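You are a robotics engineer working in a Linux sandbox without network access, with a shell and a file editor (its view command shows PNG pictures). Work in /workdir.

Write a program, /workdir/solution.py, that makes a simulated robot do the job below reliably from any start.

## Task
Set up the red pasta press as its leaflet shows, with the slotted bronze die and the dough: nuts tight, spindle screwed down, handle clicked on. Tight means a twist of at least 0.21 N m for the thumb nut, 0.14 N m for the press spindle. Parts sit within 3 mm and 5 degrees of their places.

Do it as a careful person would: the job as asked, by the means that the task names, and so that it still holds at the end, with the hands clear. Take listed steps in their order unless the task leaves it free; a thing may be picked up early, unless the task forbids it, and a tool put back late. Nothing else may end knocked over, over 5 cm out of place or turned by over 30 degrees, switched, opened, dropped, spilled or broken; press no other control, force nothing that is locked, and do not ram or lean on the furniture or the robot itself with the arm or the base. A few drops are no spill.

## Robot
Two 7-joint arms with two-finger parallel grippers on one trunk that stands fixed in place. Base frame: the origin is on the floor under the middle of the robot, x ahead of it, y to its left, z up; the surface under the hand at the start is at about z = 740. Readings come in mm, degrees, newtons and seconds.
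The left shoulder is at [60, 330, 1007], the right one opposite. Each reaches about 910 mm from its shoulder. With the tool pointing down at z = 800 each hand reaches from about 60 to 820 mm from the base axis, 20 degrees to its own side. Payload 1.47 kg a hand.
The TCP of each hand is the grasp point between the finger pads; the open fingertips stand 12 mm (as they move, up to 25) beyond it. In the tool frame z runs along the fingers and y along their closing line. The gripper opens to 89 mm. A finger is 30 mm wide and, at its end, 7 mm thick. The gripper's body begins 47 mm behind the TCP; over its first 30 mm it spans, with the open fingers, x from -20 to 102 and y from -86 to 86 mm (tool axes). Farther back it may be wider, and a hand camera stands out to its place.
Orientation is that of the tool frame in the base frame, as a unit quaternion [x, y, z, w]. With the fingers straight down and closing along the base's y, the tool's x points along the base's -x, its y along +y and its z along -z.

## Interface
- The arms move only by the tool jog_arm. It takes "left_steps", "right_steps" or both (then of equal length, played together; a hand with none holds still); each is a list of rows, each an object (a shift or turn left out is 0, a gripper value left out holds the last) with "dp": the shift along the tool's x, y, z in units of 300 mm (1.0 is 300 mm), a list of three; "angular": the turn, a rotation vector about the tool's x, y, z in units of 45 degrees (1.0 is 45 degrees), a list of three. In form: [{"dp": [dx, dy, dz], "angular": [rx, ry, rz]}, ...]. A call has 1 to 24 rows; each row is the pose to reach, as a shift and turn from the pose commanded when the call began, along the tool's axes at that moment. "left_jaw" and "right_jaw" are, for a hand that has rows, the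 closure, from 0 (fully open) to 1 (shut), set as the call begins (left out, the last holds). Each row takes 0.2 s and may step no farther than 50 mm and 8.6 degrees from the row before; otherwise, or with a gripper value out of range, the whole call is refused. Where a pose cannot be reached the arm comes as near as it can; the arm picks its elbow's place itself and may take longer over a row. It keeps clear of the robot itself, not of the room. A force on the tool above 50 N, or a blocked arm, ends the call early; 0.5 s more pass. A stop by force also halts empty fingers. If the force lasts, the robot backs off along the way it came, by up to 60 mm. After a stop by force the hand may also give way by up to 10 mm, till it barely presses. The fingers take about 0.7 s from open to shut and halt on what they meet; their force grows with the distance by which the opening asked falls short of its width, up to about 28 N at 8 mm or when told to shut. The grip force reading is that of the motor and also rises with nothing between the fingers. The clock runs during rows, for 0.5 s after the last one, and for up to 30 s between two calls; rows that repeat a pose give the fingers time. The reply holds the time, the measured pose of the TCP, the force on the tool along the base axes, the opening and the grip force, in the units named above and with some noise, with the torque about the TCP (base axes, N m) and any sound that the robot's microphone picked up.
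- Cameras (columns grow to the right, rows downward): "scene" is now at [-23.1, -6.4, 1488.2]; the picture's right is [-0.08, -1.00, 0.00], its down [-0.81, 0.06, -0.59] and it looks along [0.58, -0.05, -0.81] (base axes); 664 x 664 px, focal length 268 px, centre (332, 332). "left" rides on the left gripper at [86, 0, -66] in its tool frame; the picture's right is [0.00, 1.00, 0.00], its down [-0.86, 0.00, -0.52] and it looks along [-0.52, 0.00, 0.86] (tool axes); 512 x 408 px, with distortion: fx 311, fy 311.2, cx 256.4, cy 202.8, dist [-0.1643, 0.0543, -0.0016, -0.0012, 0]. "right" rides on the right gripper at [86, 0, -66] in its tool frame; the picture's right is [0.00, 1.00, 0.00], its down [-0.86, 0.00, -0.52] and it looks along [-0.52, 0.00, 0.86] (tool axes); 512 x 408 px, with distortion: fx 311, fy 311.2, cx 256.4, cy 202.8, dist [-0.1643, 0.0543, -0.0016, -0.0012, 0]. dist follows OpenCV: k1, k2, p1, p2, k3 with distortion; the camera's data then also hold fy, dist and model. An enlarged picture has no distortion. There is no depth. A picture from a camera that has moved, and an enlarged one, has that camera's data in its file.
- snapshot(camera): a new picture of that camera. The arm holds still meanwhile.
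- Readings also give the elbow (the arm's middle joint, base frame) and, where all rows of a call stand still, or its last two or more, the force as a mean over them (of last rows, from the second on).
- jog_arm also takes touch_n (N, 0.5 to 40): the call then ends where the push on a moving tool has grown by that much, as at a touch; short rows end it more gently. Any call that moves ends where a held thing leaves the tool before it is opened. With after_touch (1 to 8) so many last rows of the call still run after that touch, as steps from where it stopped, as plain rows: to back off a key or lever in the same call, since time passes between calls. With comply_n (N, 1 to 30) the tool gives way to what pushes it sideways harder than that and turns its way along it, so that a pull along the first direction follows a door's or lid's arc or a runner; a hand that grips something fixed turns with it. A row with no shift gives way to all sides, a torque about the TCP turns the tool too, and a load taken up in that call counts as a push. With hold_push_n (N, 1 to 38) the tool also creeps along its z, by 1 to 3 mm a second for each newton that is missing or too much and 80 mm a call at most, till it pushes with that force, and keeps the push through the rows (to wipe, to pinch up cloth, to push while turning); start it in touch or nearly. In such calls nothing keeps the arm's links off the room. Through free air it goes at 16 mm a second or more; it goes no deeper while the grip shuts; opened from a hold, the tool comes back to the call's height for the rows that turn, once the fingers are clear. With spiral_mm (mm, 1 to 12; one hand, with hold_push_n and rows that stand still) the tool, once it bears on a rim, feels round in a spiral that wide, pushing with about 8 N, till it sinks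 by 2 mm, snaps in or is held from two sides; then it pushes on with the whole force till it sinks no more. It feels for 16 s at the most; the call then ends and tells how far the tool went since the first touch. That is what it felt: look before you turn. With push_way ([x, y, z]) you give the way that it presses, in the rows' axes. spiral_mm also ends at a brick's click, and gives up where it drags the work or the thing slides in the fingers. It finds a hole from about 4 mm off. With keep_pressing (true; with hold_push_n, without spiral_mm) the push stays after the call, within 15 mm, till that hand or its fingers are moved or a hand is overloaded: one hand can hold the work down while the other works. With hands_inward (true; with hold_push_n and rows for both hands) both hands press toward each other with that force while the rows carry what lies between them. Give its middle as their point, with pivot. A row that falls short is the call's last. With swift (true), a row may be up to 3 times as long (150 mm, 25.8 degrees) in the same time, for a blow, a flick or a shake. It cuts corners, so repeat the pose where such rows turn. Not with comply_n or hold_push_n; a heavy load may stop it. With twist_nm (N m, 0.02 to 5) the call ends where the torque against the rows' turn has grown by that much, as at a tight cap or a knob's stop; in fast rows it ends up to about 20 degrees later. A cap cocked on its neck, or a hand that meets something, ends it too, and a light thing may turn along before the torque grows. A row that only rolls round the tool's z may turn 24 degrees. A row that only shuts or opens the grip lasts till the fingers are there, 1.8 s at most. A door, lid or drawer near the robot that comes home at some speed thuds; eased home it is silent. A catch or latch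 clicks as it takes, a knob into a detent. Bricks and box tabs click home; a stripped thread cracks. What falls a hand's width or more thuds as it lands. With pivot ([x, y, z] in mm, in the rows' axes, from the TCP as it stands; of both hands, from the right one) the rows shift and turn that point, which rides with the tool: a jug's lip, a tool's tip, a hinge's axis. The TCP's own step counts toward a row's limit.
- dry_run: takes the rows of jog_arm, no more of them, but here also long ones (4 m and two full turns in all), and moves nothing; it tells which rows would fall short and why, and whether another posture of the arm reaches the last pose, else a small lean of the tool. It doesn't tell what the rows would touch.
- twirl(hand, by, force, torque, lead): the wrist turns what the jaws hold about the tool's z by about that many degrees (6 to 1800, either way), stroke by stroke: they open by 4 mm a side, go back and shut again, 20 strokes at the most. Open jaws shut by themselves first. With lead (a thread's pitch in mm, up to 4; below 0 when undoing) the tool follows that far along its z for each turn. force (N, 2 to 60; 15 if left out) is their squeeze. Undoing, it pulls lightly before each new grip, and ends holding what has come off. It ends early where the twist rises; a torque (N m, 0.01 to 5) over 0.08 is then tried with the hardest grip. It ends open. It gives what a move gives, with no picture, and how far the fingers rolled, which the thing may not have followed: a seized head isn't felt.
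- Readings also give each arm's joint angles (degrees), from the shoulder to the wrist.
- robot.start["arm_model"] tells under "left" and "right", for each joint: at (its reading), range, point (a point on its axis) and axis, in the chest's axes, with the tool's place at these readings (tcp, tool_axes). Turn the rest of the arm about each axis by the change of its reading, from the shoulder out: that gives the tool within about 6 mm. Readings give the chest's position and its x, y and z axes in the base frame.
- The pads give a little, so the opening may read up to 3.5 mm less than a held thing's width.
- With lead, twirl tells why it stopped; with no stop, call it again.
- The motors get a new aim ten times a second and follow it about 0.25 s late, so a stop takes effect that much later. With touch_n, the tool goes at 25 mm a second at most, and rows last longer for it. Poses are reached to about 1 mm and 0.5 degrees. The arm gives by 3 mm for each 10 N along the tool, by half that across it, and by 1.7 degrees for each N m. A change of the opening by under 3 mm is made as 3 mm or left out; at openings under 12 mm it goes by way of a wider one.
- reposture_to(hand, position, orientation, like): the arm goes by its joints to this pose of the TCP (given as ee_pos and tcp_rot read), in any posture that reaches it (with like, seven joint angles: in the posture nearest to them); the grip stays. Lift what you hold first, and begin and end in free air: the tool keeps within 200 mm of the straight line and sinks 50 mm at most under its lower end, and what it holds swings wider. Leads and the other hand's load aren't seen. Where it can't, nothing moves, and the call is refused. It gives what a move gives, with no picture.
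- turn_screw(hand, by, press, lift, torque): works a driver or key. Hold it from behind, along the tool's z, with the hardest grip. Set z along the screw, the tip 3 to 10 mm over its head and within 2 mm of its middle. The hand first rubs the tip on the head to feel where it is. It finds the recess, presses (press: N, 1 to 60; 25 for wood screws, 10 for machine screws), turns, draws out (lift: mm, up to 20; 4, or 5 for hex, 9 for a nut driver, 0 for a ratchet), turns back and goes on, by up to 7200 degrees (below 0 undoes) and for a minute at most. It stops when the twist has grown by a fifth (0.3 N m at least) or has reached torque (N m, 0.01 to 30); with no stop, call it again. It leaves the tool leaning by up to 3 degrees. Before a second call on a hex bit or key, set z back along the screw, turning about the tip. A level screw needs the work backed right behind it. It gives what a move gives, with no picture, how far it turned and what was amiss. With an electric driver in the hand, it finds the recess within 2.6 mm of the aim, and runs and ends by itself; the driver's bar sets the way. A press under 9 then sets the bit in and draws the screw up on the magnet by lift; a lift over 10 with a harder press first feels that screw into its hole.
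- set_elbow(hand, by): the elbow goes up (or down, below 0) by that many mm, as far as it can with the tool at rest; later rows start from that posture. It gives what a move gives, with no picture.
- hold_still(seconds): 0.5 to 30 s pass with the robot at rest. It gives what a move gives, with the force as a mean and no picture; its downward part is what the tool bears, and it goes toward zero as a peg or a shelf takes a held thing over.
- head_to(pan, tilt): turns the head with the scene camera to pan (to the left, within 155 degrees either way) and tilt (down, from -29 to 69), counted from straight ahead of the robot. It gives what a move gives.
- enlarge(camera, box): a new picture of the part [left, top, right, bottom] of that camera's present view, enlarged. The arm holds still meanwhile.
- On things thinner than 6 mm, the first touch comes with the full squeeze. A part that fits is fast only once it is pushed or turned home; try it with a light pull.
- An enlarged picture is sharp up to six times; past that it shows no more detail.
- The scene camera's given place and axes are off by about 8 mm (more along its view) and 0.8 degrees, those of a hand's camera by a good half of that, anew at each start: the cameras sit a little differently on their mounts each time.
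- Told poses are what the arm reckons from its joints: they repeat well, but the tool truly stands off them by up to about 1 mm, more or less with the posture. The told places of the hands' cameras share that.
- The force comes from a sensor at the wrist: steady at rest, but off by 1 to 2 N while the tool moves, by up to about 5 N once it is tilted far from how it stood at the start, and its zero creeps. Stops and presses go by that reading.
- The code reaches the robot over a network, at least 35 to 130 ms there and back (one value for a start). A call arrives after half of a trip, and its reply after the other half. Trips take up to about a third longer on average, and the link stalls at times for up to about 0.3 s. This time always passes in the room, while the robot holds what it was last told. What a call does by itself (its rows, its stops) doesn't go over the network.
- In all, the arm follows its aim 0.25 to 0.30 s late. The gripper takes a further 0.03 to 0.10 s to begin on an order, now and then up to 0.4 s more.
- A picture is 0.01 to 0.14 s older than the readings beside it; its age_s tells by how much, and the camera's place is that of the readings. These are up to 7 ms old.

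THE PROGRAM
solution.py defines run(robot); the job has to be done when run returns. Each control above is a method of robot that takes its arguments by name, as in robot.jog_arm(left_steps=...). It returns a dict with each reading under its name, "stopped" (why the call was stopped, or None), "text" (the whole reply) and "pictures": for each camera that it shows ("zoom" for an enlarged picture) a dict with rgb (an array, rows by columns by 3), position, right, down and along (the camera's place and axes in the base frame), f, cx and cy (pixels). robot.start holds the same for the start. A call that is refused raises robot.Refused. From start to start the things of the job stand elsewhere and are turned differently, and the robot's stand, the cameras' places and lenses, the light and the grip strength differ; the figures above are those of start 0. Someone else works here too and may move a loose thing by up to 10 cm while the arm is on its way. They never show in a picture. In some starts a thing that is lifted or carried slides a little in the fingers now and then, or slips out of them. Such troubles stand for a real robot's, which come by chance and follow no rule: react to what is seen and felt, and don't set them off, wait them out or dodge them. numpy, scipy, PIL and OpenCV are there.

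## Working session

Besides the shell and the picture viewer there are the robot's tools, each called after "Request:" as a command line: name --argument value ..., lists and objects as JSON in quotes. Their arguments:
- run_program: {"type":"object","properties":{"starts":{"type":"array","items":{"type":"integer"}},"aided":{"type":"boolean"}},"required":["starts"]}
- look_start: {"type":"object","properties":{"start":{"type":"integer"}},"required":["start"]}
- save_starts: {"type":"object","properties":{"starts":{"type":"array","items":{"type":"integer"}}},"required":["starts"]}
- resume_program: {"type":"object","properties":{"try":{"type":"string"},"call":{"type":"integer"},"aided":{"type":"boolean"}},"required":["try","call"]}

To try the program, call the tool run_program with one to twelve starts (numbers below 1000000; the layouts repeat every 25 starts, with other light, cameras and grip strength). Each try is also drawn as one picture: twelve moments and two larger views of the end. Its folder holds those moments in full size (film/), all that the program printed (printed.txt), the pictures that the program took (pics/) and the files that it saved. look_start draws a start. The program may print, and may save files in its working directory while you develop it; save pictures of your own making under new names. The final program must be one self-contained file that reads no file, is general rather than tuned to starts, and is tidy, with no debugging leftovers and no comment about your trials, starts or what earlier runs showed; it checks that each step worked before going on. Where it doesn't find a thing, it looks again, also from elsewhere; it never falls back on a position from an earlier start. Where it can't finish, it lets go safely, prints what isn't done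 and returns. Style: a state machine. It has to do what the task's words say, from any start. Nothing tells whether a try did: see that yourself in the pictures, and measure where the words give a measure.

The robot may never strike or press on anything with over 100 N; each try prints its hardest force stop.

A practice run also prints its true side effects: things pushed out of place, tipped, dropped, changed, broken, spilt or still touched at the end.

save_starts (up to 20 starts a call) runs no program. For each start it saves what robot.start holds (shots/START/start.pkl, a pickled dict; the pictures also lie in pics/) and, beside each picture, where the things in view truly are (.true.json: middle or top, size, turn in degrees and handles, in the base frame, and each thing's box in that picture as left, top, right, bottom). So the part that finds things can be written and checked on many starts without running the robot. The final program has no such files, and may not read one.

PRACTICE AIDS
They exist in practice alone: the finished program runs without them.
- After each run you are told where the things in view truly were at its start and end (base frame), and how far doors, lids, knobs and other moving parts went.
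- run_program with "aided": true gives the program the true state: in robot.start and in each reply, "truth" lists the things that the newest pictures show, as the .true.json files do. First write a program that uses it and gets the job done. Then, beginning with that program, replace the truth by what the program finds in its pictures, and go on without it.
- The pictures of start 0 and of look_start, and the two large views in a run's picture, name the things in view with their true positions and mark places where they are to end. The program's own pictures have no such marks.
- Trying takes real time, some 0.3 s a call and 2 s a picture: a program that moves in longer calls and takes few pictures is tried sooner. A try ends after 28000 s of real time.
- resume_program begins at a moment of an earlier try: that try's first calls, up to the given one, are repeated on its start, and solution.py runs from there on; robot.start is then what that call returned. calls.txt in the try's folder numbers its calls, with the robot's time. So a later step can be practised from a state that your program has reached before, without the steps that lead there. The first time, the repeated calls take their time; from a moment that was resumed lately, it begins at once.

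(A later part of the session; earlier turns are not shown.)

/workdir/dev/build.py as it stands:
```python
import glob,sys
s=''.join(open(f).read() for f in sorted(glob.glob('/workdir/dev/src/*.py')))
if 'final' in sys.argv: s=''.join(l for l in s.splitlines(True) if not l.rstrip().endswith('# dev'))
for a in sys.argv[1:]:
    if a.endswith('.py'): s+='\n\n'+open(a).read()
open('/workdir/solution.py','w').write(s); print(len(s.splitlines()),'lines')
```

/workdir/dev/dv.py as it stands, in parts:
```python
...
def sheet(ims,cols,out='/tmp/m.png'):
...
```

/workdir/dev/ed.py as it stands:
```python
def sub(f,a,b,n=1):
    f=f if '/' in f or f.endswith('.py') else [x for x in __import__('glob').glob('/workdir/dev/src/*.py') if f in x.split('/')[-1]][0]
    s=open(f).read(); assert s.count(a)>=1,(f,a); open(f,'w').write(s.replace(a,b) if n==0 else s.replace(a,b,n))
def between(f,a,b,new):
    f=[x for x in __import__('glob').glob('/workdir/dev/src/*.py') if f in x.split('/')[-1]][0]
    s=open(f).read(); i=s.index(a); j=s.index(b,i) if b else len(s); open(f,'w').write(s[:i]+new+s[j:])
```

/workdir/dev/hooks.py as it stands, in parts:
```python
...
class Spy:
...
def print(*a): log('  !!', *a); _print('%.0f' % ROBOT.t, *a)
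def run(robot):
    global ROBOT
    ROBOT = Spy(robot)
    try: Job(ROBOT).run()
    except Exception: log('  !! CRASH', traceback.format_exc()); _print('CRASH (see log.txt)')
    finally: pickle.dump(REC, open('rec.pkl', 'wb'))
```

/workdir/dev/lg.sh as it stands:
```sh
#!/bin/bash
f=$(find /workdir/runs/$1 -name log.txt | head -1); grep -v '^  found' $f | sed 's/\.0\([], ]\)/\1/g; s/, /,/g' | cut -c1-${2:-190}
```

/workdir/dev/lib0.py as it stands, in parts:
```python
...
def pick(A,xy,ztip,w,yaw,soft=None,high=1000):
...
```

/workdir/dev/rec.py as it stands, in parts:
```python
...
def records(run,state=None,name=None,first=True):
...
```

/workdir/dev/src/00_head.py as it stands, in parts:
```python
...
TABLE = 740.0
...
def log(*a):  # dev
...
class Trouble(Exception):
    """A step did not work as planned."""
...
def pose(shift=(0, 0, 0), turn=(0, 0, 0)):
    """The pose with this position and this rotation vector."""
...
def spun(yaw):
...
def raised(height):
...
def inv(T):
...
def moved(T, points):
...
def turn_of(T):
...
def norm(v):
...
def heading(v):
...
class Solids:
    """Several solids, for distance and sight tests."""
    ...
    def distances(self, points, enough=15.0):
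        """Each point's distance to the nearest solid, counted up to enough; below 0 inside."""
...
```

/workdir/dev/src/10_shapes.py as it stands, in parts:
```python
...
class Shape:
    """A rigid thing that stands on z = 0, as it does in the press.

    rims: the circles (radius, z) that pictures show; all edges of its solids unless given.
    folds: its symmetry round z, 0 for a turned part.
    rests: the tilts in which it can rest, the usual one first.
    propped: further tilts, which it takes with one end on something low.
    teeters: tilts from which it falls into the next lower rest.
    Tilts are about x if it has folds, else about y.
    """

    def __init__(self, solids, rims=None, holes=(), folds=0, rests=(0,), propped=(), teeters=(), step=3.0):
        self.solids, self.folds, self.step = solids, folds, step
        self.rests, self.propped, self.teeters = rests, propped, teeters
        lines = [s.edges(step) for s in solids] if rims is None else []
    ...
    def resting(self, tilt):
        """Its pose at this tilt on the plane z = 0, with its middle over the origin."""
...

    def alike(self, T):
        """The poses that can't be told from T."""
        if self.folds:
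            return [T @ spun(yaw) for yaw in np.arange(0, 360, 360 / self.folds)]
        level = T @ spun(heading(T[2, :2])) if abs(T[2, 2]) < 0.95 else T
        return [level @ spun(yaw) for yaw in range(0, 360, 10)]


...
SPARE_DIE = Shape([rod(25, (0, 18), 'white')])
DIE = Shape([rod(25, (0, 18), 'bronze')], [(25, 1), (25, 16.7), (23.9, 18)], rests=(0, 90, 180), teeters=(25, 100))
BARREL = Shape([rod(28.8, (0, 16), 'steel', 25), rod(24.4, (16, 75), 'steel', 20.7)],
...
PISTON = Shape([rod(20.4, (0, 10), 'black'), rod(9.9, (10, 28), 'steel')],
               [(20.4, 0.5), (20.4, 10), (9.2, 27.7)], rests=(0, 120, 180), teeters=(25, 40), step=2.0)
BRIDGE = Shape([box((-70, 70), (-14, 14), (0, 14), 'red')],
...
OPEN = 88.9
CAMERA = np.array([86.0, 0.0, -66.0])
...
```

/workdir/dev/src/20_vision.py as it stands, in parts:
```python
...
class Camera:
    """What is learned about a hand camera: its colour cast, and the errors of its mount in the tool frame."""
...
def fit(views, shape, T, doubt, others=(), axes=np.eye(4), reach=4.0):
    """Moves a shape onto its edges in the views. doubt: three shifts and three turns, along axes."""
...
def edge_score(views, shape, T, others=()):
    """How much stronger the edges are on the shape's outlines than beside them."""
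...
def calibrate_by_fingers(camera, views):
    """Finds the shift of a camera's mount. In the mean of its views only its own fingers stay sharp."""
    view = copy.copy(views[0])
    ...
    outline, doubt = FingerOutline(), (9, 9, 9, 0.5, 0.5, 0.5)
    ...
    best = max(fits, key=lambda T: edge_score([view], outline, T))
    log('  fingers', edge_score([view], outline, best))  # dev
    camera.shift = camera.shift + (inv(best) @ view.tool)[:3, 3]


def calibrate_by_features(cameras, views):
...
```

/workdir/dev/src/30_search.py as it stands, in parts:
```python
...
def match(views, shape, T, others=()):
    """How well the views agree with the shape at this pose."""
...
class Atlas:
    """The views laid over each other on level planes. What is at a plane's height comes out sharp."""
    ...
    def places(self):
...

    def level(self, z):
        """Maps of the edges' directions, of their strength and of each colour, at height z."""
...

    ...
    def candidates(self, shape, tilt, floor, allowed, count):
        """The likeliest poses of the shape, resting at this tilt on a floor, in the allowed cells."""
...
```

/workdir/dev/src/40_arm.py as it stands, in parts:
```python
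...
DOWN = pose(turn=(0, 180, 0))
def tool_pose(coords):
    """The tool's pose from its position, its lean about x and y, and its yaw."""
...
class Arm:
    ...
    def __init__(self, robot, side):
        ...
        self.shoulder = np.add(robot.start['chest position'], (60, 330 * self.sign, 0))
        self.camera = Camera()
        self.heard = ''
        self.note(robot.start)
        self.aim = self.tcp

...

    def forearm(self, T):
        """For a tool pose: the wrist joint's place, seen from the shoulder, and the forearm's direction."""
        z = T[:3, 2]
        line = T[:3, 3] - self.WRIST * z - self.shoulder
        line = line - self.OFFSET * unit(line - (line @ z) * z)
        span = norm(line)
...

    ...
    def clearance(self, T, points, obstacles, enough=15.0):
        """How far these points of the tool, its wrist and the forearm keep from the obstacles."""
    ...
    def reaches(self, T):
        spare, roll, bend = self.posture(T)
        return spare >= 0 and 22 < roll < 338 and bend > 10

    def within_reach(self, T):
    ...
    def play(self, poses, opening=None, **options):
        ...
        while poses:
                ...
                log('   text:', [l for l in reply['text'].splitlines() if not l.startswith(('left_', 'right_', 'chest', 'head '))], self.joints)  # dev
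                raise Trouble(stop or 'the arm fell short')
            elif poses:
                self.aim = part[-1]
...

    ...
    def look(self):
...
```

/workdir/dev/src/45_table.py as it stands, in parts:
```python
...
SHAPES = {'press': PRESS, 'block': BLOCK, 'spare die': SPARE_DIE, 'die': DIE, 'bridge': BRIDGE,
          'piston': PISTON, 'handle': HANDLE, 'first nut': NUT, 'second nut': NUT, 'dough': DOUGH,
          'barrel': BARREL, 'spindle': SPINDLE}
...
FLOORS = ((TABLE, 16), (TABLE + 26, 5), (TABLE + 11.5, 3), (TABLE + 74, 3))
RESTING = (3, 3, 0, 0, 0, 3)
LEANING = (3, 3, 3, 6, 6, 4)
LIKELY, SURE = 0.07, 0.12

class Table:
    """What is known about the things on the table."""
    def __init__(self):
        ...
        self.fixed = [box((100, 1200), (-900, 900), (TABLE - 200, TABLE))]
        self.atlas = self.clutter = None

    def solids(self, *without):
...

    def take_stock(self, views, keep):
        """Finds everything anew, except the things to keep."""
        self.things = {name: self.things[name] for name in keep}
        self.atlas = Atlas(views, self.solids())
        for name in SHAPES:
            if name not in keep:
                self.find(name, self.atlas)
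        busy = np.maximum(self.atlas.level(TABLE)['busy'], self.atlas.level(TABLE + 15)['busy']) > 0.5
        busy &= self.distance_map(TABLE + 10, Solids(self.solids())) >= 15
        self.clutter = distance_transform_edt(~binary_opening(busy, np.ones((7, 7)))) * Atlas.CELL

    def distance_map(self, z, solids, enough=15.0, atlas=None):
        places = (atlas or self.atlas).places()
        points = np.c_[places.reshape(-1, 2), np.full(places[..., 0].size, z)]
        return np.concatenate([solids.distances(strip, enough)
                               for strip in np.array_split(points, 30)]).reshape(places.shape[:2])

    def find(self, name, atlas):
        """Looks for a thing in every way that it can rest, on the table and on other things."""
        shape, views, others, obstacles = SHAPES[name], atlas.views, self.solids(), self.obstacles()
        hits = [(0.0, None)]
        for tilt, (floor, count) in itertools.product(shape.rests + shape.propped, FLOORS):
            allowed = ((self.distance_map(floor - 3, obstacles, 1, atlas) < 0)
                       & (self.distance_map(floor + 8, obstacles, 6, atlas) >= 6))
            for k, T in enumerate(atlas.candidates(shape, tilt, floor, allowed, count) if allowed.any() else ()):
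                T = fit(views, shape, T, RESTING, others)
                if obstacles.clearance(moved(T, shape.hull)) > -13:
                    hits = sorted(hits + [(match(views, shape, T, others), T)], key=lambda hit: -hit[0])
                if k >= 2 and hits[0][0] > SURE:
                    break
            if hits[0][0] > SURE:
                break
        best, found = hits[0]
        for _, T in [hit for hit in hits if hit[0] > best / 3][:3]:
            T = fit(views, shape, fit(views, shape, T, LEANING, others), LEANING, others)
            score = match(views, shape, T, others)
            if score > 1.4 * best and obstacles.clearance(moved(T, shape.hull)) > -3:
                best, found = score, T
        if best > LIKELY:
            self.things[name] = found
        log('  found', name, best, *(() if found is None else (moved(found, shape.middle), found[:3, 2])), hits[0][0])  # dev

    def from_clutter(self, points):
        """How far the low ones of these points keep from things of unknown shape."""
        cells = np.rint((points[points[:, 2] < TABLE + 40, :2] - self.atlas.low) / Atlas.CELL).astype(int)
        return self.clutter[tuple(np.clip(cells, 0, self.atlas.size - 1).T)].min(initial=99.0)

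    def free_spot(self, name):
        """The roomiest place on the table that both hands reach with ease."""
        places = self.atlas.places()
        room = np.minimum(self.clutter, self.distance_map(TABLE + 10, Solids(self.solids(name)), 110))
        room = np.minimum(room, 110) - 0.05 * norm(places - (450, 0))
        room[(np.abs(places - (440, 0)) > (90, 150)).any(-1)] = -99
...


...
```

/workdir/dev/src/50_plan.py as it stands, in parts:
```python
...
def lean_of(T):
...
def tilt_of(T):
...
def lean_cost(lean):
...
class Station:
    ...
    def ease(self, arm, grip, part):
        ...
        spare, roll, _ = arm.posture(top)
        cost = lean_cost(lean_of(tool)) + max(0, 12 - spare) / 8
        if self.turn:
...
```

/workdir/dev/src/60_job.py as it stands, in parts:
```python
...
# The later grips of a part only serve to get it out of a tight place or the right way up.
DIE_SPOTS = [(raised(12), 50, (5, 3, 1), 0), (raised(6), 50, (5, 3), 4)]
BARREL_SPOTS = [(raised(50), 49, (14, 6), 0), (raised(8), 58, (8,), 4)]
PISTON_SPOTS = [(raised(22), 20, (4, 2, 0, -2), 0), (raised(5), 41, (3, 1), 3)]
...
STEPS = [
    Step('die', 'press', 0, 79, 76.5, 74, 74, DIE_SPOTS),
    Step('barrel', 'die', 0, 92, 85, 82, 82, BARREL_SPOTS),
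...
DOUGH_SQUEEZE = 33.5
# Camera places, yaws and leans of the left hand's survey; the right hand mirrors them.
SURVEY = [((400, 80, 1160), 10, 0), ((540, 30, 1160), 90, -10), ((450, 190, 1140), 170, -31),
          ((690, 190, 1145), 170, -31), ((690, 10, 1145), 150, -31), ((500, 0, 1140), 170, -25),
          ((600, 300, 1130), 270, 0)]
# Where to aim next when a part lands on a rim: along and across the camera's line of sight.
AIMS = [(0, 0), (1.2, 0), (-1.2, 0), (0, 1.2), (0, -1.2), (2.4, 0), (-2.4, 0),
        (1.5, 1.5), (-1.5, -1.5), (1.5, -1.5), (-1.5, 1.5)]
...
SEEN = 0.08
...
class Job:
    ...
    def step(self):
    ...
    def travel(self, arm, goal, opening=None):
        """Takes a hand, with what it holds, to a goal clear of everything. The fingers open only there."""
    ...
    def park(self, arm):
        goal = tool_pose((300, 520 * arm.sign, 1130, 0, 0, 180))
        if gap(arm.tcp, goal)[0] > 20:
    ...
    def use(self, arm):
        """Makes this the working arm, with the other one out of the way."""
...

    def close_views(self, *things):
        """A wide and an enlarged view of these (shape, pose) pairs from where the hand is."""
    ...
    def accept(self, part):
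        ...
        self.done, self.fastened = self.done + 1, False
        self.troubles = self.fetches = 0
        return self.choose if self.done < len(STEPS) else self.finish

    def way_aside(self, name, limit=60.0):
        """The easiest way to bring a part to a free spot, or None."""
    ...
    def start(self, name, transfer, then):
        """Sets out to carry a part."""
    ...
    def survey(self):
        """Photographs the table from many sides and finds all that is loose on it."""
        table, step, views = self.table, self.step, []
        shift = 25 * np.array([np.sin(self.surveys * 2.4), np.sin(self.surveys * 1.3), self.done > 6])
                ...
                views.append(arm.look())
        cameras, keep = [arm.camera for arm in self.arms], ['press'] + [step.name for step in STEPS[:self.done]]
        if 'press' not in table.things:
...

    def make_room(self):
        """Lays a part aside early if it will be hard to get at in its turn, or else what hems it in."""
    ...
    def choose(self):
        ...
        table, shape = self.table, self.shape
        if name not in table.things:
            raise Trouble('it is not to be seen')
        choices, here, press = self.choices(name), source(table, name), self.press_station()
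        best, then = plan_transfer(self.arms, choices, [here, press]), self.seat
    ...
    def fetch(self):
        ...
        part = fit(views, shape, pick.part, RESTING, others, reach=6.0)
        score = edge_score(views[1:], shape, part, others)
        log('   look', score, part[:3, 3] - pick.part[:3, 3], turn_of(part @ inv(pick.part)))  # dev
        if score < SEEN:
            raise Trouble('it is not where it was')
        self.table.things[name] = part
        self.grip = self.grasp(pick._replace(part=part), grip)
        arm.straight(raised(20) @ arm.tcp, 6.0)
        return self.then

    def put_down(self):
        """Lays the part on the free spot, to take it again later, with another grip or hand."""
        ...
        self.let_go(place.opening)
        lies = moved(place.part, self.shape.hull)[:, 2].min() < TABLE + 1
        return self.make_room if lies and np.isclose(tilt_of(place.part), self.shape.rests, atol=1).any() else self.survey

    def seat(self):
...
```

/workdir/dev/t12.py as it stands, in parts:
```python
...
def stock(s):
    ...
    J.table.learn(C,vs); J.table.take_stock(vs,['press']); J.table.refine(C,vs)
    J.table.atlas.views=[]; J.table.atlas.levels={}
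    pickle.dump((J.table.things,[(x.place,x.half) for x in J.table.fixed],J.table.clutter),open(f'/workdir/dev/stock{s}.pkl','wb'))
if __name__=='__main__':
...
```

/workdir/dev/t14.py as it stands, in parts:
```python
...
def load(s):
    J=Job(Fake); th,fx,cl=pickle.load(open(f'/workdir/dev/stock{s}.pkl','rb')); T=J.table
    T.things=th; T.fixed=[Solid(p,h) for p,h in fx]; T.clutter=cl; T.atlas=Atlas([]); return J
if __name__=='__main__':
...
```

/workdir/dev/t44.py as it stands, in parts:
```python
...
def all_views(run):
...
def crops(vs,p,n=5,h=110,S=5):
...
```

View /tmp/m.png

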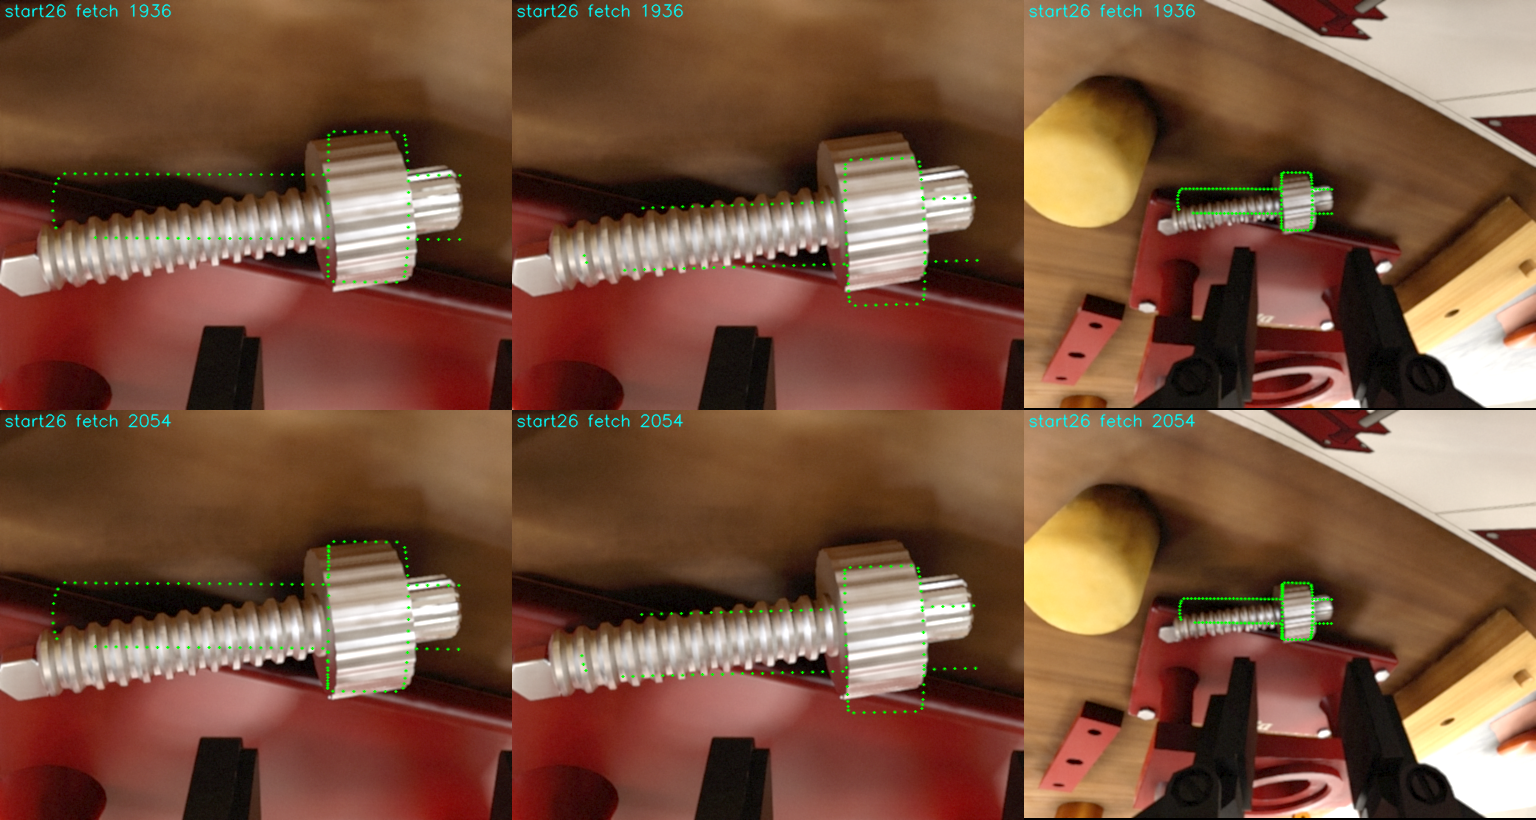

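```bash
cd /workdir/dev; export OMP_NUM_THREADS=1; cat > /tmp/e.py <<'E'
from ed import *
# shapes
sub('shapes','''    def alike(self, T):''','''    def rivals(self, T):
        """The other ways to rest at about this place that look much the same from above."""
        place = pose((*moved(T, self.middle)[:2], moved(T, self.hull)[:, 2].min()))
        yaw, stands = heading(T[:, 0 if self.folds else 2]), abs(T[2, 2]) > 0.95
        poses = [place @ spun(yaw + turn) @ self.resting(tilt) for tilt in self.rests + self.propped
                 for turn in ((0,) if stands else (0, 180)) if stands == (tilt % 180 == 0)]
        return [other for other in poses if other[:3, 2] @ T[:3, 2] < 0.995]

    def alike(self, T):''')
sub('shapes',"rests=(0, 90, 180), teeters=(25, 100))","rests=(0, 90), teeters=(25,))")
sub('shapes',"rests=(0, 120, 180), teeters=(25, 40), step=2.0)","rests=(0, 123, 180), propped=(90,), teeters=(25, 40), step=2.0)")
sub('shapes',"propped: further tilts, which it takes with one end on something low.","propped: further tilts, in which it is found with one end on something low or balanced on a rim.")
sub('job','''DIE_SPOTS = [(raised(12), 50, (5, 3, 1), 0), (raised(6), 50, (5, 3), 4)]
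''','')
sub('job',"74, 74, DIE_SPOTS)","74, 74, [(raised(12), 50, (5, 3, 1), 0)])")
# vision
sub('vision',"""    log('  fingers', edge_score([view], outline, best))  # dev
""","""    log('  fingers', edge_score([view], outline, best))  # dev
    if edge_score([view], outline, best) < 0.26:
        raise Trouble('a camera does not make out its own fingers')
""")
# table
between('table','    def take_stock(','    def from_clutter(','''    def take_stock(self, views, keep):
        """Finds everything anew, except the things to keep."""
        self.things = {name: self.things[name] for name in keep}
        atlas = Atlas(views, self.solids())
        for name in SHAPES:
            if name not in keep:
                self.find(name, atlas)
        busy = np.maximum(atlas.level(TABLE)['busy'], atlas.level(TABLE + 15)['busy']) > 0.5
        busy &= atlas.distances(TABLE + 10, Solids(self.solids()), 15) >= 15
        self.clutter = distance_transform_edt(~binary_opening(busy, np.ones((7, 7)))) * Atlas.CELL

    def find(self, name, atlas):
        """Looks for a thing in every way that it can rest, on the table and on other things."""
        shape, views, others, obstacles = SHAPES[name], atlas.views, self.solids(), self.obstacles()

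        def rated(T, doubt):
            T = fit(views, shape, T, doubt, others)
            overlap = -obstacles.clearance(moved(T, shape.hull))
            return match(views, shape, T, others) * (1 if overlap < 3 else 0.6 if overlap < 13 else 0), T

        hits = [(0.0, None)]
        for tilt, (floor, count) in itertools.product(shape.rests + shape.propped, FLOORS):
            allowed = (atlas.distances(floor - 3, obstacles, 1) < 0) & (atlas.distances(floor + 8, obstacles, 6) >= 6)
            for k, T in enumerate(atlas.candidates(shape, tilt, floor, allowed, count) if allowed.any() else ()):
                hits = sorted(hits + [rated(T, RESTING)], key=lambda hit: -hit[0])
                if k >= 2 and hits[0][0] > SURE:
                    break
            if hits[0][0] > SURE:
                break
        best, found = hits[0]
        if found is not None:
            tries = [(rated(T, RESTING), 1.15) for T in shape.rivals(found)]
            tries += [(rated(rated(T, LEANING)[1], LEANING), 1.4) for score, T in hits[:3] if score > best / 3]
            for (score, T), margin in tries:
                if score > margin * best:
                    best, found = score, T
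            log('  found', name, best, moved(found, shape.middle), found[:3, 2], hits[0][0], np.array([t[0][0] for t in tries]))  # dev
        if best > LIKELY:
            self.things[name] = found

''')
sub('table',"        self.atlas = self.clutter = None\n","        self.grid, self.clutter = Atlas([]), None\n")
sub('table',"""        cells = np.rint((points[points[:, 2] < TABLE + 40, :2] - self.atlas.low) / Atlas.CELL).astype(int)
        return self.clutter[tuple(np.clip(cells, 0, self.atlas.size - 1).T)].min(initial=99.0)""","""        cells = np.rint((points[points[:, 2] < TABLE + 40, :2] - self.grid.low) / Atlas.CELL).astype(int)
        return self.clutter[tuple(np.clip(cells, 0, self.grid.size - 1).T)].min(initial=99.0)""")
sub('table',"""        places = self.atlas.places()
        room = np.minimum(self.clutter, self.distance_map(TABLE + 10, Solids(self.solids(name)), 110))
""","""        places = self.grid.places()
        room = np.minimum(self.clutter, self.grid.distances(TABLE + 10, Solids(self.solids(name)), 110))
""")
sub('search','''    def level(self, z):''','''    def distances(self, z, solids, enough):
        """A map of the distance from the solids at height z."""
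        points = np.c_[self.places().reshape(-1, 2), np.full(self.size.prod(), z)]
        strips = [solids.distances(strip, enough) for strip in np.array_split(points, 30)]
        return np.concatenate(strips).reshape(self.size)

    def level(self, z):''')
# arm
sub('arm',"""        self.camera = Camera()
        self.heard = ''
""","""        self.other_shoulder = self.shoulder - (0, 660 * self.sign, 0)
        self.camera = Camera()
        self.heard, self.balks = '', []
""")
sub('arm',"""        return spare >= 0 and 22 < roll < 338 and bend > 10
""","""        return spare >= 0 and 22 < roll < 338 and bend > 10 and norm(self.wrist(T) - self.other_shoulder) > 300

    def balks_near(self, T):
        \"\"\"How often the arm has fallen short of a pose like T.\"\"\"
        return sum(norm(self.wrist(T) - self.wrist(other)) < 60 for other in self.balks)
""")
sub('arm','''    def forearm(self, T):''','''    def wrist(self, T):
        return T[:3, 3] - self.WRIST * T[:3, 2]

    def forearm(self, T):''')
sub('arm',"""        z = T[:3, 2]
        line = T[:3, 3] - self.WRIST * z - self.shoulder
""","""        z, line = T[:3, 2], self.wrist(T) - self.shoulder
""")
sub('arm',"""                raise Trouble(stop or 'the arm fell short')
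""","""                self.balks += [] if 'left the tool' in stop else (part + poses)[-1:]
                raise Trouble(stop or 'the arm fell short')
""")
sub('plan',"cost = lean_cost(lean_of(tool)) + max(0, 12 - spare) / 8","cost = lean_cost(lean_of(tool)) + max(0, 12 - spare) / 8 + 6 * arm.balks_near(tool)")
# job
sub('job',"tool_pose((300, 520 * arm.sign, 1130, 0, 0, 180))","tool_pose((400, 540 * arm.sign, 1130, 0, 0, 180))")
sub('job',"""          ((600, 300, 1130), 270, 0)]
""","""          ((600, 300, 1130), 270, 0)]
SEARCH = [((x, y, 1140), 170, lean) for y in (200, 440, 660) for x, lean in ((470, 0), (500, -31), (700, -31))]
""")
sub('job',"# Camera places, yaws and leans of the left hand's survey; the right hand mirrors them.","# Camera places, yaws and leans of the left hand's survey and wider search; the right hand mirrors them.")
sub('job','''    def close_views(self, *things):''','''    def photograph(self, arm, stands):
        """Views from these stands, a little shifted each time."""
        views, shift = [], 25 * np.array([np.sin(self.surveys * 2.4), np.sin(self.surveys * 1.3), self.done > 6])
        self.use(arm)
        for place, yaw, pitch in stands:
            T = spun(yaw * arm.sign) @ pose(turn=(0, -pitch, 0)) @ DOWN
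            self.travel(arm, pose(np.multiply(place, (1, arm.sign, 1)) + shift - moved(T, CAMERA)) @ T, OPEN)
            views.append(arm.look())
        return views

    def close_views(self, *things):''')
between('job',"        table, step, views = self.table, self.step, []","        cameras, keep = [arm.camera","""        table, step = self.table, self.step
        views = [view for arm in self.arms for view in self.photograph(arm, SURVEY)]
        self.name, self.surveys = step.name, self.surveys + 1
""")
sub('job',"""        if name not in table.things:
            raise Trouble('it is not to be seen')
        choices, here""","""        if name not in table.things:
            return self.search
        choices, here""")
sub('job','''    def make_room(self):''','''    def search(self):
        """Looks for the missing part farther out, on either side."""
        for arm in self.arms[::-1]:
            low, high = sorted((0, 760 * arm.sign))
            self.table.find(self.name, Atlas(self.photograph(arm, SEARCH), self.table.solids(), (160, low), (860, high)))
            if self.name in self.table.things:
                return self.choose
        raise Trouble('it is not to be seen')

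    def make_room(self):''')
sub('job',"""        score = edge_score(views[1:], shape, part, others)
        log('   look', score, part[:3, 3] - pick.part[:3, 3], turn_of(part @ inv(pick.part)))  # dev
        if score < SEEN:
""","""        score = edge_score(views[1:], shape, part, others)
        log('   look', score, part[:3, 3] - pick.part[:3, 3], turn_of(part @ inv(pick.part)))  # dev
        for rival in shape.rivals(pick.part):
            rival = fit(views, shape, rival, RESTING, others, reach=6.0)
            log('   rival', edge_score(views[1:], shape, rival, others), tilt_of(rival))  # dev
            if edge_score(views[1:], shape, rival, others) > 1.3 * max(score, 1.5 * SEEN):
                self.table.things[name] = rival
                return self.make_room
        if score < SEEN:
""")
sub('job',"""        lies = moved(place.part, self.shape.hull)[:, 2].min() < TABLE + 1
        return self.make_room if lies and np.isclose(tilt_of(place.part), self.shape.rests, atol=1).any() else self.survey
""","""        steady = moved(place.part, self.shape.hull)[:, 2].min() < TABLE + 1
        return self.make_room if steady and abs(tilt_of(place.part) - self.shape.rests[0]) < 1 else self.survey
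""")
sub('job',"""        self.troubles = self.fetches = 0
        return self.choose if""","""        self.troubles = self.fetches = 0
        for arm in self.arms:
            arm.balks.clear()
        return self.choose if""")
sub('t14.py',"; T.atlas=Atlas([])","")
sub('t12.py',"    J.table.atlas.views=[]; J.table.atlas.levels={}\n","")
E
PYTHONPATH=. python3 /tmp/e.py
cat > t47.py <<'E'
from t44 import *
run=sys.argv[1]
C,S=all_views(run); T=Table(); cams=list(C.values())
T.find('press',Atlas(S[0]))
for k in map(int,sys.argv[2:]):
    print('-- survey',k); t0=time.time(); T.take_stock(S[k],['press']); print('%.0fs'%(time.time()-t0))
E
python3 t47.py 029_start26 0 -1 | cut -c1-170
```

```text
  fingers 0.42
  fingers 0.4
  found press 0.18 [640.03, 41.27, 840.15] [-0.0, -0.0, 1.0] 0.18 [0.18]
-- survey 0
  found block 0.25 [647.25, -123.47, 753.0] [-0.0, 0.0, 1.0] 0.25 [0.25, 0.15, 0.12]
  found spare die 0.27 [494.98, 230.83, 749.0] [0.0, -0.0, 1.0] 0.27 [0.27]
  found die 0.2 [619.87, 191.08, 749.0] [-0.0, -0.0, 1.0] 0.2 [0.21]
  found bridge 0.23 [516.61, 81.3, 747.0] [0.0, -0.0, 1.0] 0.23 [0.23, 0.11, 0.06]
  found piston 0.22 [406.66, -56.29, 754.0] [0.0, 0.0, 1.0] 0.22 [0.03, 0.22]
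  found handle 0.2 [716.61, -137.14, 780.7] [-0.0, -0.0, 1.0] 0.2 [0.12, 0.2]
  found first nut 0.24 [572.49, -139.43, 773.5] [0.0, -0.0, 1.0] 0.24 [0.03, 0.24, 0.23]
  found second nut 0.23 [584.06, -80.49, 773.5] [-0.0, -0.0, 1.0] 0.23 [0.03, 0.23]
  found dough 0.22 [718.95, 143.74, 765.0] [-0.0, -0.0, 1.0] 0.22 [0.22]
  found barrel 0.16 [420.99, 51.45, 777.5] [0.0, 0.0, 1.0] 0.16 [0.03, 0.15]
  found spindle 0.17 [701.08, 73.36, 755.39] [0.43, -0.9, -0.07] 0.17 [0.08, 0.01, 0.03, 0.18, 0.08, 0.08]
31s
-- survey -1
  found block 0.29 [647.28, -123.45, 753.0] [-0.0, 0.0, 1.0] 0.29 [0.28, 0.15, 0.12]
  found spare die 0.26 [494.87, 230.67, 749.0] [0.0, -0.0, 1.0] 0.26 [0.27]
  found die 0.21 [349.43, 150.94, 749.0] [0.0, -0.0, 1.0] 0.21 [0.22]
  found bridge 0.24 [516.4, 157.64, 747.0] [0.0, -0.0, 1.0] 0.24 [0.24, 0.12]
  found piston 0.23 [449.65, -84.58, 754.0] [-0.0, 0.0, 1.0] 0.23 [0.04, 0.23]
  found handle 0.19 [355.51, -40.48, 754.7] [0.0, 0.0, 1.0] 0.19 [0.11, 0.19]
  found first nut 0.23 [584.05, -80.42, 773.5] [0.0, -0.0, 1.0] 0.23 [0.03, 0.23]
  found second nut 0.17 [352.18, -136.92, 753.4] [1.0, -0.09, -0.0] 0.13 [0.17, 0.14, 0.09, 0.03]
  found dough 0.21 [718.95, 143.85, 765.0] [-0.0, -0.0, 1.0] 0.21 [0.21]
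  found barrel 0.16 [397.91, 207.89, 766.9] [-0.79, 0.61, -0.07] 0.16 [0.04, 0.17]
  found spindle 0.13 [778.55, -86.25, 751.7] [-0.05, -0.99, 0.16] 0.13 [0.12, 0.11, 0.09, 0.08, 0.08, 0.09]
27s
```

```bash
cd /workdir/dev; export OMP_NUM_THREADS=1; python3 -c "
from t44 import *
C,S=all_views('029_start26')
sheet(crops(S[-1],(778,-86,752),5,150,3)+crops(S[0],(778,-86,752),5,150,3),5)
"; grep -h "^  found" /workdir/runs/02[78]*/log.txt | awk '{n=$2; s=$3; if ($3=="die"||$3=="nut") {n=$2$3; s=$4}; c[n]=c[n]" "s} END {for (k in c) print k, c[k]}' | python3 -c "
import sys,numpy as np
for l in sys.stdin:
    a=l.split(); v=np.array(a[1:],float); print(a[0],len(v),np.percentile(v,[0,5,25,50,100]))"
```

```text
  fingers 0.42
  fingers 0.4
spindle 42 [0.12 0.13 0.14 0.17 0.23]
barrel 17 [0.13 0.13 0.16 0.19 0.24]
press 16 [0.17  0.17  0.18  0.205 0.23 ]
block 52 [0.22   0.24   0.2575 0.27   0.31  ]
dough 22 [0.25 0.25 0.26 0.27 0.35]
die 16 [0.19   0.1975 0.21   0.245  0.29  ]
piston 25 [0.22 0.23 0.26 0.27 0.3 ]
bridge 25 [0.23 0.23 0.25 0.26 0.3 ]
secondnut 34 [0.23 0.23 0.25 0.26 0.31]
handle 49 [0.16 0.17 0.2  0.21 0.24]
sparedie 52 [0.28   0.2955 0.31   0.33   0.37  ]
firstnut 26 [0.23 0.24 0.26 0.27 0.31]
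```

View /tmp/m.png

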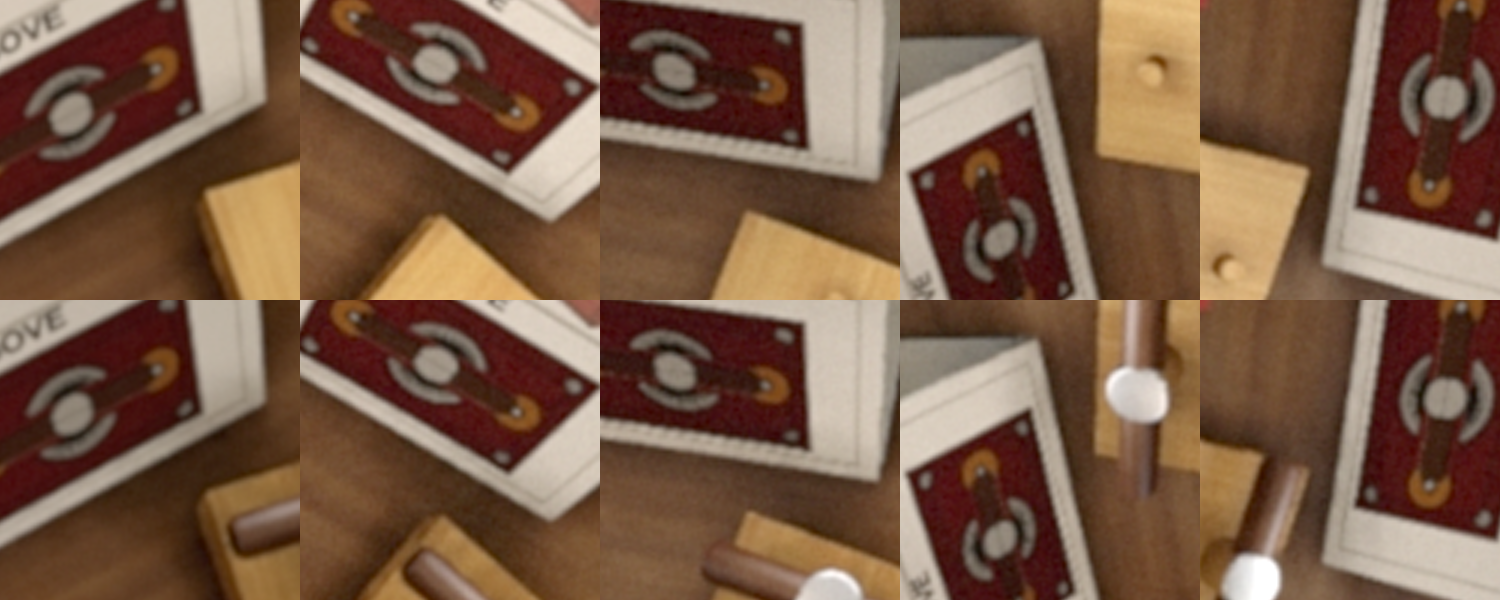

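```bash
cd /workdir/dev; sed -i 's/LIKELY, SURE = 0.07, 0.12/LIKELY, SURE = 0.07, 0.15/' src/45_table.py; python3 - <<'E'
from ed import *
sub('hooks.py',"    ROBOT = Spy(robot)\n","    ROBOT = Spy(robot); ROBOT.start.setdefault('chest position', (0.1, -0.1, 1007.2))\n")
E
python3 build.py hooks.py; tail -3 /workdir/runs/029_start27/calls.txt
```

```text
1817 lines
499 1275.7 s jog_arm
500 1277.2 s jog_arm
501 1279.4 s jog_arm
```

Request:
resume_program --try "029_start27" --call 501

```text
start 27: the program ran to its end; ended at 3753 s after 1103 calls; force stops 0; side effects: pp piston was dropped, not set down; pp bridge was dropped, not set down; pp barrel was dropped, not set down; picture: runs/030_start27/film.png
truly, at the start (base frame, mm): slotted bronze die middle [590.0, 261.0, 749.0], turned 119.0 degrees; press barrel middle [710.0, 255.0, 777.0], turned -84.0 degrees; pasta dough middle [458.0, -141.0, 765.0], turned 155.0 degrees; press piston middle [558.0, 67.0, 754.0], turned 86.0 degrees; press bridge middle [432.0, 214.0, 747.0], turned -89.0 degrees; thumb nut middle [551.0, -56.0, 773.0], turned 89.0 degrees; thumb nut middle [549.0, -116.0, 773.0], turned 89.0 degrees; press spindle middle [484.0, 54.0, 752.0], turned 88.0 degrees; press handle middle [690.0, -89.0, 781.0], turned -91.0 degrees
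truly, at the end (base frame, mm): press barrel middle [639.0, 90.0, 861.0], turned 158.0 degrees; press piston middle [639.0, 90.0, 894.0], turned 105.0 degrees; press bridge middle [640.0, 90.0, 922.0], turned 90.0 degrees; thumb nut middle [640.0, 35.0, 936.0], turned 142.0 degrees; thumb nut middle [640.0, 145.0, 936.0], turned 51.0 degrees; press spindle middle [641.0, 89.0, 946.0], turned 136.0 degrees; press handle middle [462.0, -42.0, 755.0], turned 180.0 degrees; smoked duck chunk middle [536.0, 426.0, 762.0], turned -103.0 degrees; smoked duck chunk middle [499.0, 374.0, 762.0], turned 87.0 degrees; small enamel pan middle [610.0, 600.0, 762.0], turned -90.0 degrees; smoked duck chunk middle [610.0, 426.0, 762.0], turned 104.0 degrees; smoked duck chunk middle [573.0, 374.0, 762.0], turned 77.0 degrees
2671 spindle: it does not go in
3038 spindle: it does not get tight
3395 spindle: it does not get tight
3743 spindle: it does not get tight
3753 Not done: spindle, handle
```

```bash
cd /workdir/dev; ./lg.sh 030_start27 170 | grep -v "carry\|untwist\| fetch \|fasten\|check .*call\|choose\|stroke\|   pull\|   press" | head -130;  ./lg.sh 030_start27 170 | grep "stroke" | tail -50 | head -24
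```

```text
1279.4 survey die  [call 0]
  fingers 0.38
  fingers 0.43
  cameras [1.37,-1.4,5.75,0.3,0.19,-0] [-0.08,-2.65,1.06,0.23,-0.07,-0.26] [638.73,90.47,740] 90.15
1345.5 make_room die  [call 34]
   plan die left seat cost 0 0.1 1.71 w 50 66 66 [370,-43,770,-0,0,161] [639,90,844,0,0,120]
   look 0.35 [0.32,1.02,0] [0,0,0]
   grasp 0.26 w 49.6 27.8 [-1.4,0.8,1.2]
1394.6 seat die  [call 43]
   in hand 0.31 0.31 [0.32,-0.26,-0] [-0.02,-0.58,0] w 49.6 [-0.8,0,-1.8]
   seat (0,0) [0.46,0.25]
   touch -0.2 [-0.1,0.5,0.9]
   check 0.34 [0.47,-0.53,0] -0.0
   plan barrel right seat cost 0 4.79 6.09 w 49 56 56 [438,47,772,-49,-1,271] [633,90,878,0,-45,180]
   look 0.1 [0.12,-5.56,0] [-0,-0,-0.52]
   rival 0.06 94.3
   grasp 0.96 w 48.4 27.6 [-0.9,-1.7,-0.1]
1440.1 seat barrel  [call 69]
   in hand 0.09 0.28 [3.73,-0.46,-5.15] [-0,0.22,-0] w 48.4 [-0.4,-0.8,-3.4]
1451.6 rethink barrel  [call 74]
1451.6 seat barrel  [call 74]
   in hand 0.28 0.28 [0.01,-0.09,-0] [-0,0.09,-0] w 48.4 [-0.5,-0.9,-3.4]
   seat (0,0) [-0.53,0.27]
   touch 0.57 [0.1,0.5,1.1]
   check 0.31 [-0.9,0.18,0] -0.0
   plan dough left seat cost 0 0 0.02 w 39 55 55 [457,-141,796,-0,0,130] [638,90,924,0,0,150]
   look 0.39 [-0,0.93,0] [-0,0,-0.01]
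   grasp 0.65 w 35.2 3 [-0.5,0.4,1.9]
1494 seat dough  [call 99]
   seat (0,0) [0.76,-0.52]
   touch -0.4 [0.2,0,0.1]
   check 0.52 [0,0,0] -0.0
   plan piston left seat cost 0 0.02 0.01 w 20 36 36 [377,-118,783,0,0,121] [638,90,925,0,0,160]
   look 0.37 [0.39,1.94,0] [-0,0,-0]
   rival 0.15 180.0
   grasp 0.56 w 19.6 27.8 [-0.3,0,1.1]
1529.7 seat piston  [call 122]
   in hand 0.24 0.24 [-0.3,-0.73,-0] [0.02,0.68,-0] w 19.6 [-0.5,0.1,0.4]
   seat (0,0) [0.62,-0.7]
   touch 0 [-0.9,-0.1,-0.1]
   check 0.25 [0.52,-0.74,0] -0.0
   plan bridge left seat cost 0 0.19 0.22 w 28 44 44 [463,121,767,0,0,208] [639,90,942,0,0,90]
   look 0.35 [0.32,0.42,0] [-0,0,0.07]
   grasp 0.48 w 28 27.7 [-1.1,0.4,1]
1567 seat bridge  [call 146]
   in hand 0.32 0.32 [0.26,-0.52,-0] [0,-0.13,-0.05] w 28 [-0.8,0.2,-0.8]
   seat (0,0) [-0.21,-1.16]
   touch 22.1 [0.6,0,0.1]
   check 0.3 [0.19,-0.91,0] -0.03
   plan first nut left seat cost 0 0.01 0 w 28 44 44 [548,-117,793,0,0,141] [639,145,964,0,0,100]
   look 0.41 [0.15,0.39,-0] [0,0,-0]
   rival 0.09 180.0
   grasp 0.51 w 27.6 27.9 [-0.8,0.3,0.8]
1613.2 seat first nut  [call 178]
   in hand 0.36 0.36 [-0.12,-0.3,-0] [-0.01,-0.45,0] w 27.6 [-0.6,0.3,0.1]
   seat (0,0) [0.49,-0.46]
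   touch -0.3 [-0.6,0.4,0.7]
1637.6 screw first nut  [call 192]
   screw left 0 0 300 [639,145,956,-0,-0,310]
   grasp 1.11 w 27.2 27.8 [0.3,1.3,0.9]
   check 0.42 [0.58,-0.67,0] -0.0
   plan second nut right seat cost 4.5 3.17 3 w 28 44 44 [350,90,774,-45,8,274] [625,19,957,35,-29,230]
   look 0.4 [1.38,-3.53,0] [0,-0,-1.04]
   rival 0.18 90.0
   grasp 0.41 w 28 28 [-0.1,-2.2,0.9]
1893.3 seat second nut  [call 290]
   in hand 0.24 0.4 [2.2,-0.07,-3.81] [0,0.1,0] w 28 [-0.2,-0.1,0.1]
1900.9 rethink second nut  [call 294]
1900.9 seat second nut  [call 294]
   in hand 0.39 0.39 [-0,-0.07,-0] [0,0.07,0] w 28 [-0.3,-0.6,-0.1]
   seat (0,0) [-0.03,-0.26]
   touch -0.25 [0.5,0.3,0.7]
1924.9 screw second nut  [call 310]
   screw left 0 0 300 [639,35,956,-0,-0,300]
   grasp 0.84 w 27.2 28.5 [1.8,1.1,1]
   check 0.41 [0.1,-0.63,0] 0.0
   plan spindle right seat cost 1.25 2.58 3 w 28 44 44 [494,71,771,-31,-18,301] [630,79,997,35,-29,230]
   look 0.33 [0.09,-2.45,0] [0,0,-2.41]
   rival 0.06 81.0
   rival 0.15 94.0
   rival 0.05 94.0
   grasp 0.81 w 27.6 28.2 [-0.3,-1.8,0.1]
2395.1 seat spindle  [call 513]
   in hand 0.38 0.38 [-0.33,-0.97,-0] [0.02,0.9,0.02] w 27.6 [-1,-0.2,-1]
   seat (0,0) [0.37,-0.2]
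   touch -8.05 [-0.2,0,0.3]
   in hand 0.38 0.38 [0.16,0.02,-0] [0.02,0.52,0.02] w 27.6 [-1.1,-0.3,-0.9]
   seat (1.2,0) [0.45,-0.1]
   touch -8.3 [0.3,0,0]
   in hand 0.36 0.36 [0.48,0.09,-0] [0.02,0.63,0.02] w 27.6 [-1,-0.3,-1.1]
   seat (-1.2,0) [0.48,0.09]
   touch -8.09 [0.3,0,0.5]
   in hand 0.38 0.38 [0.04,-0.13,-0] [0.02,0.37,0.02] w 27.6 [-0.6,-0.3,-1]
   seat (0,1.2) [0.3,0.06]
   touch -0.34 [0.1,1.1,1.3]
   in hand 0.35 0.35 [0.02,0.14,-0] [0.02,0.28,0.02] w 27.6 [-0.9,-0.5,-0.9]
   seat (0,-1.2) [0.4,0.22]
   touch -8.15 [1.1,-0.5,-0.2]
   in hand 0.33 0.33 [0.1,-0.16,-0] [0.01,0.34,0.01] w 27.6 [-0.9,-0.3,-1]
   seat (2.4,0) [0.08,0.08]
   touch 0.71 [0.6,0.3,1]
   in hand 0.32 0.32 [-0.29,0.18,-0] [-0,0.37,-0] w 27.6 [-1,-0.2,-1.2]
   seat (-2.4,0) [0.22,-0.01]
   touch 1.6 [-0.2,-0.4,1.3]
   in hand 0.35 0.35 [0.63,-0.18,-0] [0.02,-0.03,0.02] w 27.6 [-1,-0.8,-0.8]
   seat (1.5,1.5) [0.35,0.08]
   touch 1.82 [0.2,0.5,1.1]
   in hand 0.34 0.34 [-0.21,-0.04,-0] [0.01,-0.04,0.01] w 27.6 [-0.7,-0.4,-1.2]
   seat (-1.5,-1.5) [0.33,-0.05]
   touch -8.07 [0.1,-0.4,0.4]
   in hand 0.33 0.33 [-0.19,-0.02,0] [0,0.33,0] w 27.6 [-0.7,-0.7,-0.9]
   seat (1.5,-1.5) [0.21,0.25]
   touch -7.03 [2.5,0.2,0.8]
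   in hand 0.32 0.32 [-0.19,0.03,0] [0.01,0.37,0.01] w 27.6 [-1.1,-0.9,-1.2]
   seat (-1.5,1.5) [0.19,0.01]
   touch 1.59 [0.3,0,1.8]
  !! spindle: it does not go in
2671.1 recover spindle  [call 677]
2675.5 survey spindle  [call 680]
  in press 0.27 [0.81,0.9,-0.32] [-0.02,-0,1]
2745.8 screw spindle  [call 716]
   screw left 0 0 300 [640,90,982,-0,-0,300]
   grasp 0.67 w 27.6 27.9 [-0.1,0,0.4]
  !! spindle: it does not get tight
3038.1 recover spindle  [call 821]
3040.9 survey spindle  [call 823]
  in press 0.26 [1.23,0.56,0.17] [-0.01,0,1]
3109.9 screw spindle  [call 857]
   screw left 0.63 0.29 290 [641,88,982,7,4,300]
   grasp 0.6 w 28 28.1 [0,-0.1,0.4]
   stroke 20.66 True 189 [1.7,0.2,0.7] [0.14,-0.34,-0.02] -> [2.4,-0.7,0.6] [0.03,-0.12,-0.15] 
   stroke 20.18 True 189 [1.9,0.4,0.9] [-0.05,0.12,0.1] -> [2.5,-0.6,0.8] [0.09,-0.15,-0.08] 
   stroke 22.2 True 189 [2.6,-0.1,0.9] [0.04,-0.28,0.09] -> [3,-0.7,0.7] [0.02,-0.11,-0.03] 
   stroke 21.72 True 189 [1.4,0.9,1.4] [0.15,-0.19,-0.03] -> [2.1,-0.3,0.8] [0.06,-0.14,-0.02] 
   stroke 21.33 True 189 [1.6,-0.6,1.3] [0.06,0,0] -> [1,-1.4,0.9] [-0.05,-0.19,-0.08] 
   stroke 23.99 True 189 [-1.3,-0.6,0.9] [-0.05,0.15,0.06] -> [1.5,-1.5,0.8] [0.01,-0.06,-0.04] 
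   stroke 300.03 False 189 [0.6,-0.1,0.7] [0.07,-0.27,0.12] -> [-1.4,1.2,1.3] [-0.07,0.04,0.2] 
   stroke 22.94 True 189 [1.8,-0.8,0.6] [0.14,-0.3,-0.06] -> [2.5,-1,0.7] [0.01,-0.19,-0.06] 
   stroke 24 True 189 [2.8,-0.3,0.6] [0.03,-0.24,0.09] -> [2.5,-1.2,0.7] [0.02,-0.12,-0.04] 
   stroke 299.81 False 189 [2.6,-1.4,0.8] [0.01,-0.17,0.17] -> [2.1,-1.3,0.6] [0.22,-0.18,0.25] 
   stroke 25.48 True 189 [-0.1,0.6,1.2] [0.01,0.1,0.04] -> [3,-0.9,0.4] [0.08,-0.05,-0.02] 
   stroke 1.18 True 189 [0.3,0.9,1.8] [0.08,-0.12,-0.04] -> [-0.2,1.5,1.7] [0.06,-0.05,-0.12] 
   stroke 89.41 False 177.95 [-1.2,-0.2,-0.7] [0.02,-0.1,-0.11] -> [-0.5,-0.6,-1.4] [0.21,-0.06,0.12] 
   stroke 89.94 False 177.7 [-0.8,-0.3,-0.9] [0.05,-0.06,-0.05] -> [-0.7,-0.3,-1.7] [0.28,-0.06,0.15] 
   stroke 89.82 False 177.91 [-0.7,-0.3,-0.6] [0.01,-0.04,-0.06] -> [-0.1,-2.1,-1.8] [0.13,-0.02,0.09] 
   stroke 89.98 False 185.66 [-0.5,0.8,0.3] [0.11,-0.09,-0.06] -> [-0.1,1.6,-0.6] [0.46,-0.08,0.2] 
   stroke 89.96 False 177.85 [0.2,-1,-1.1] [0.03,-0.14,-0.07] -> [-0.2,-1.6,-1.6] [0.19,-0.04,0.12] 
   stroke 90.41 False 186.71 [-0.3,0,0] [0.12,-0.15,-0.06] -> [0,0.8,2] [0.33,-0.14,0.16] 
   stroke 89.95 False 187.66 [-0.4,-0.2,3.1] [0.17,-0.17,-0.07] -> [-0.6,-3.1,-1.6] [0.18,-0.05,0.15] 
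   stroke 89.51 False 187.82 [-0.8,-0.3,0.3] [0.07,-0.14,-0.08] -> [0,-0.4,0.4] [0.3,-0.05,0.12] 
   stroke 89.83 False 177.93 [-0.6,-0.8,-0.8] [0.03,-0.07,-0.07] -> [-0.3,-2,-1.8] [0.23,-0.08,0.15] 
   stroke 90.28 False 178.97 [1.8,-0.5,-0.1] [0.14,-0.26,-0.07] -> [0.7,0.5,-1.5] [0.42,-0.16,0.2] 
   stroke 89.73 False 187.49 [-1.4,-1.9,3.3] [0.1,-0.12,-0.05] -> [-2.5,-1.1,-3.2] [0.36,0.1,0.15] 
   stroke 299.56 False 170.5 [-0.1,0,0.4] [0.06,-0.04,0.01] -> [-0.4,-0.1,0.5] [0.09,-0.08,0] 
```

```bash
cd /workdir/dev; export OMP_NUM_THREADS=1; cat > t48.py <<'E'
from rec import *
def raw(run,state,name,k=-1,i=0,g=1.3):
    v=views(records(run,state,name)[i])[k]; return np.clip(255*(v.rgb/255.*g)**.8,0,255).astype(np.uint8)
ims=[raw('030_start27','fetch','die'),raw('030_start27','measure_grip','die'),raw('030_start27','check','die'),
     raw('029_start27','fetch','die'),raw('025_start2','measure_grip','die'),raw('025_start2','check','die'),
     raw('030_start27','fetch','bridge'),raw('030_start27','measure_grip','bridge'),raw('030_start27','check','bridge'),
     raw('029_start27','fetch','bridge'),raw('025_start2','measure_grip','bridge'),raw('025_start2','check','bridge')]
sheet(ims,3)
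E
python3 t48.py
```

```text
(no output)
```

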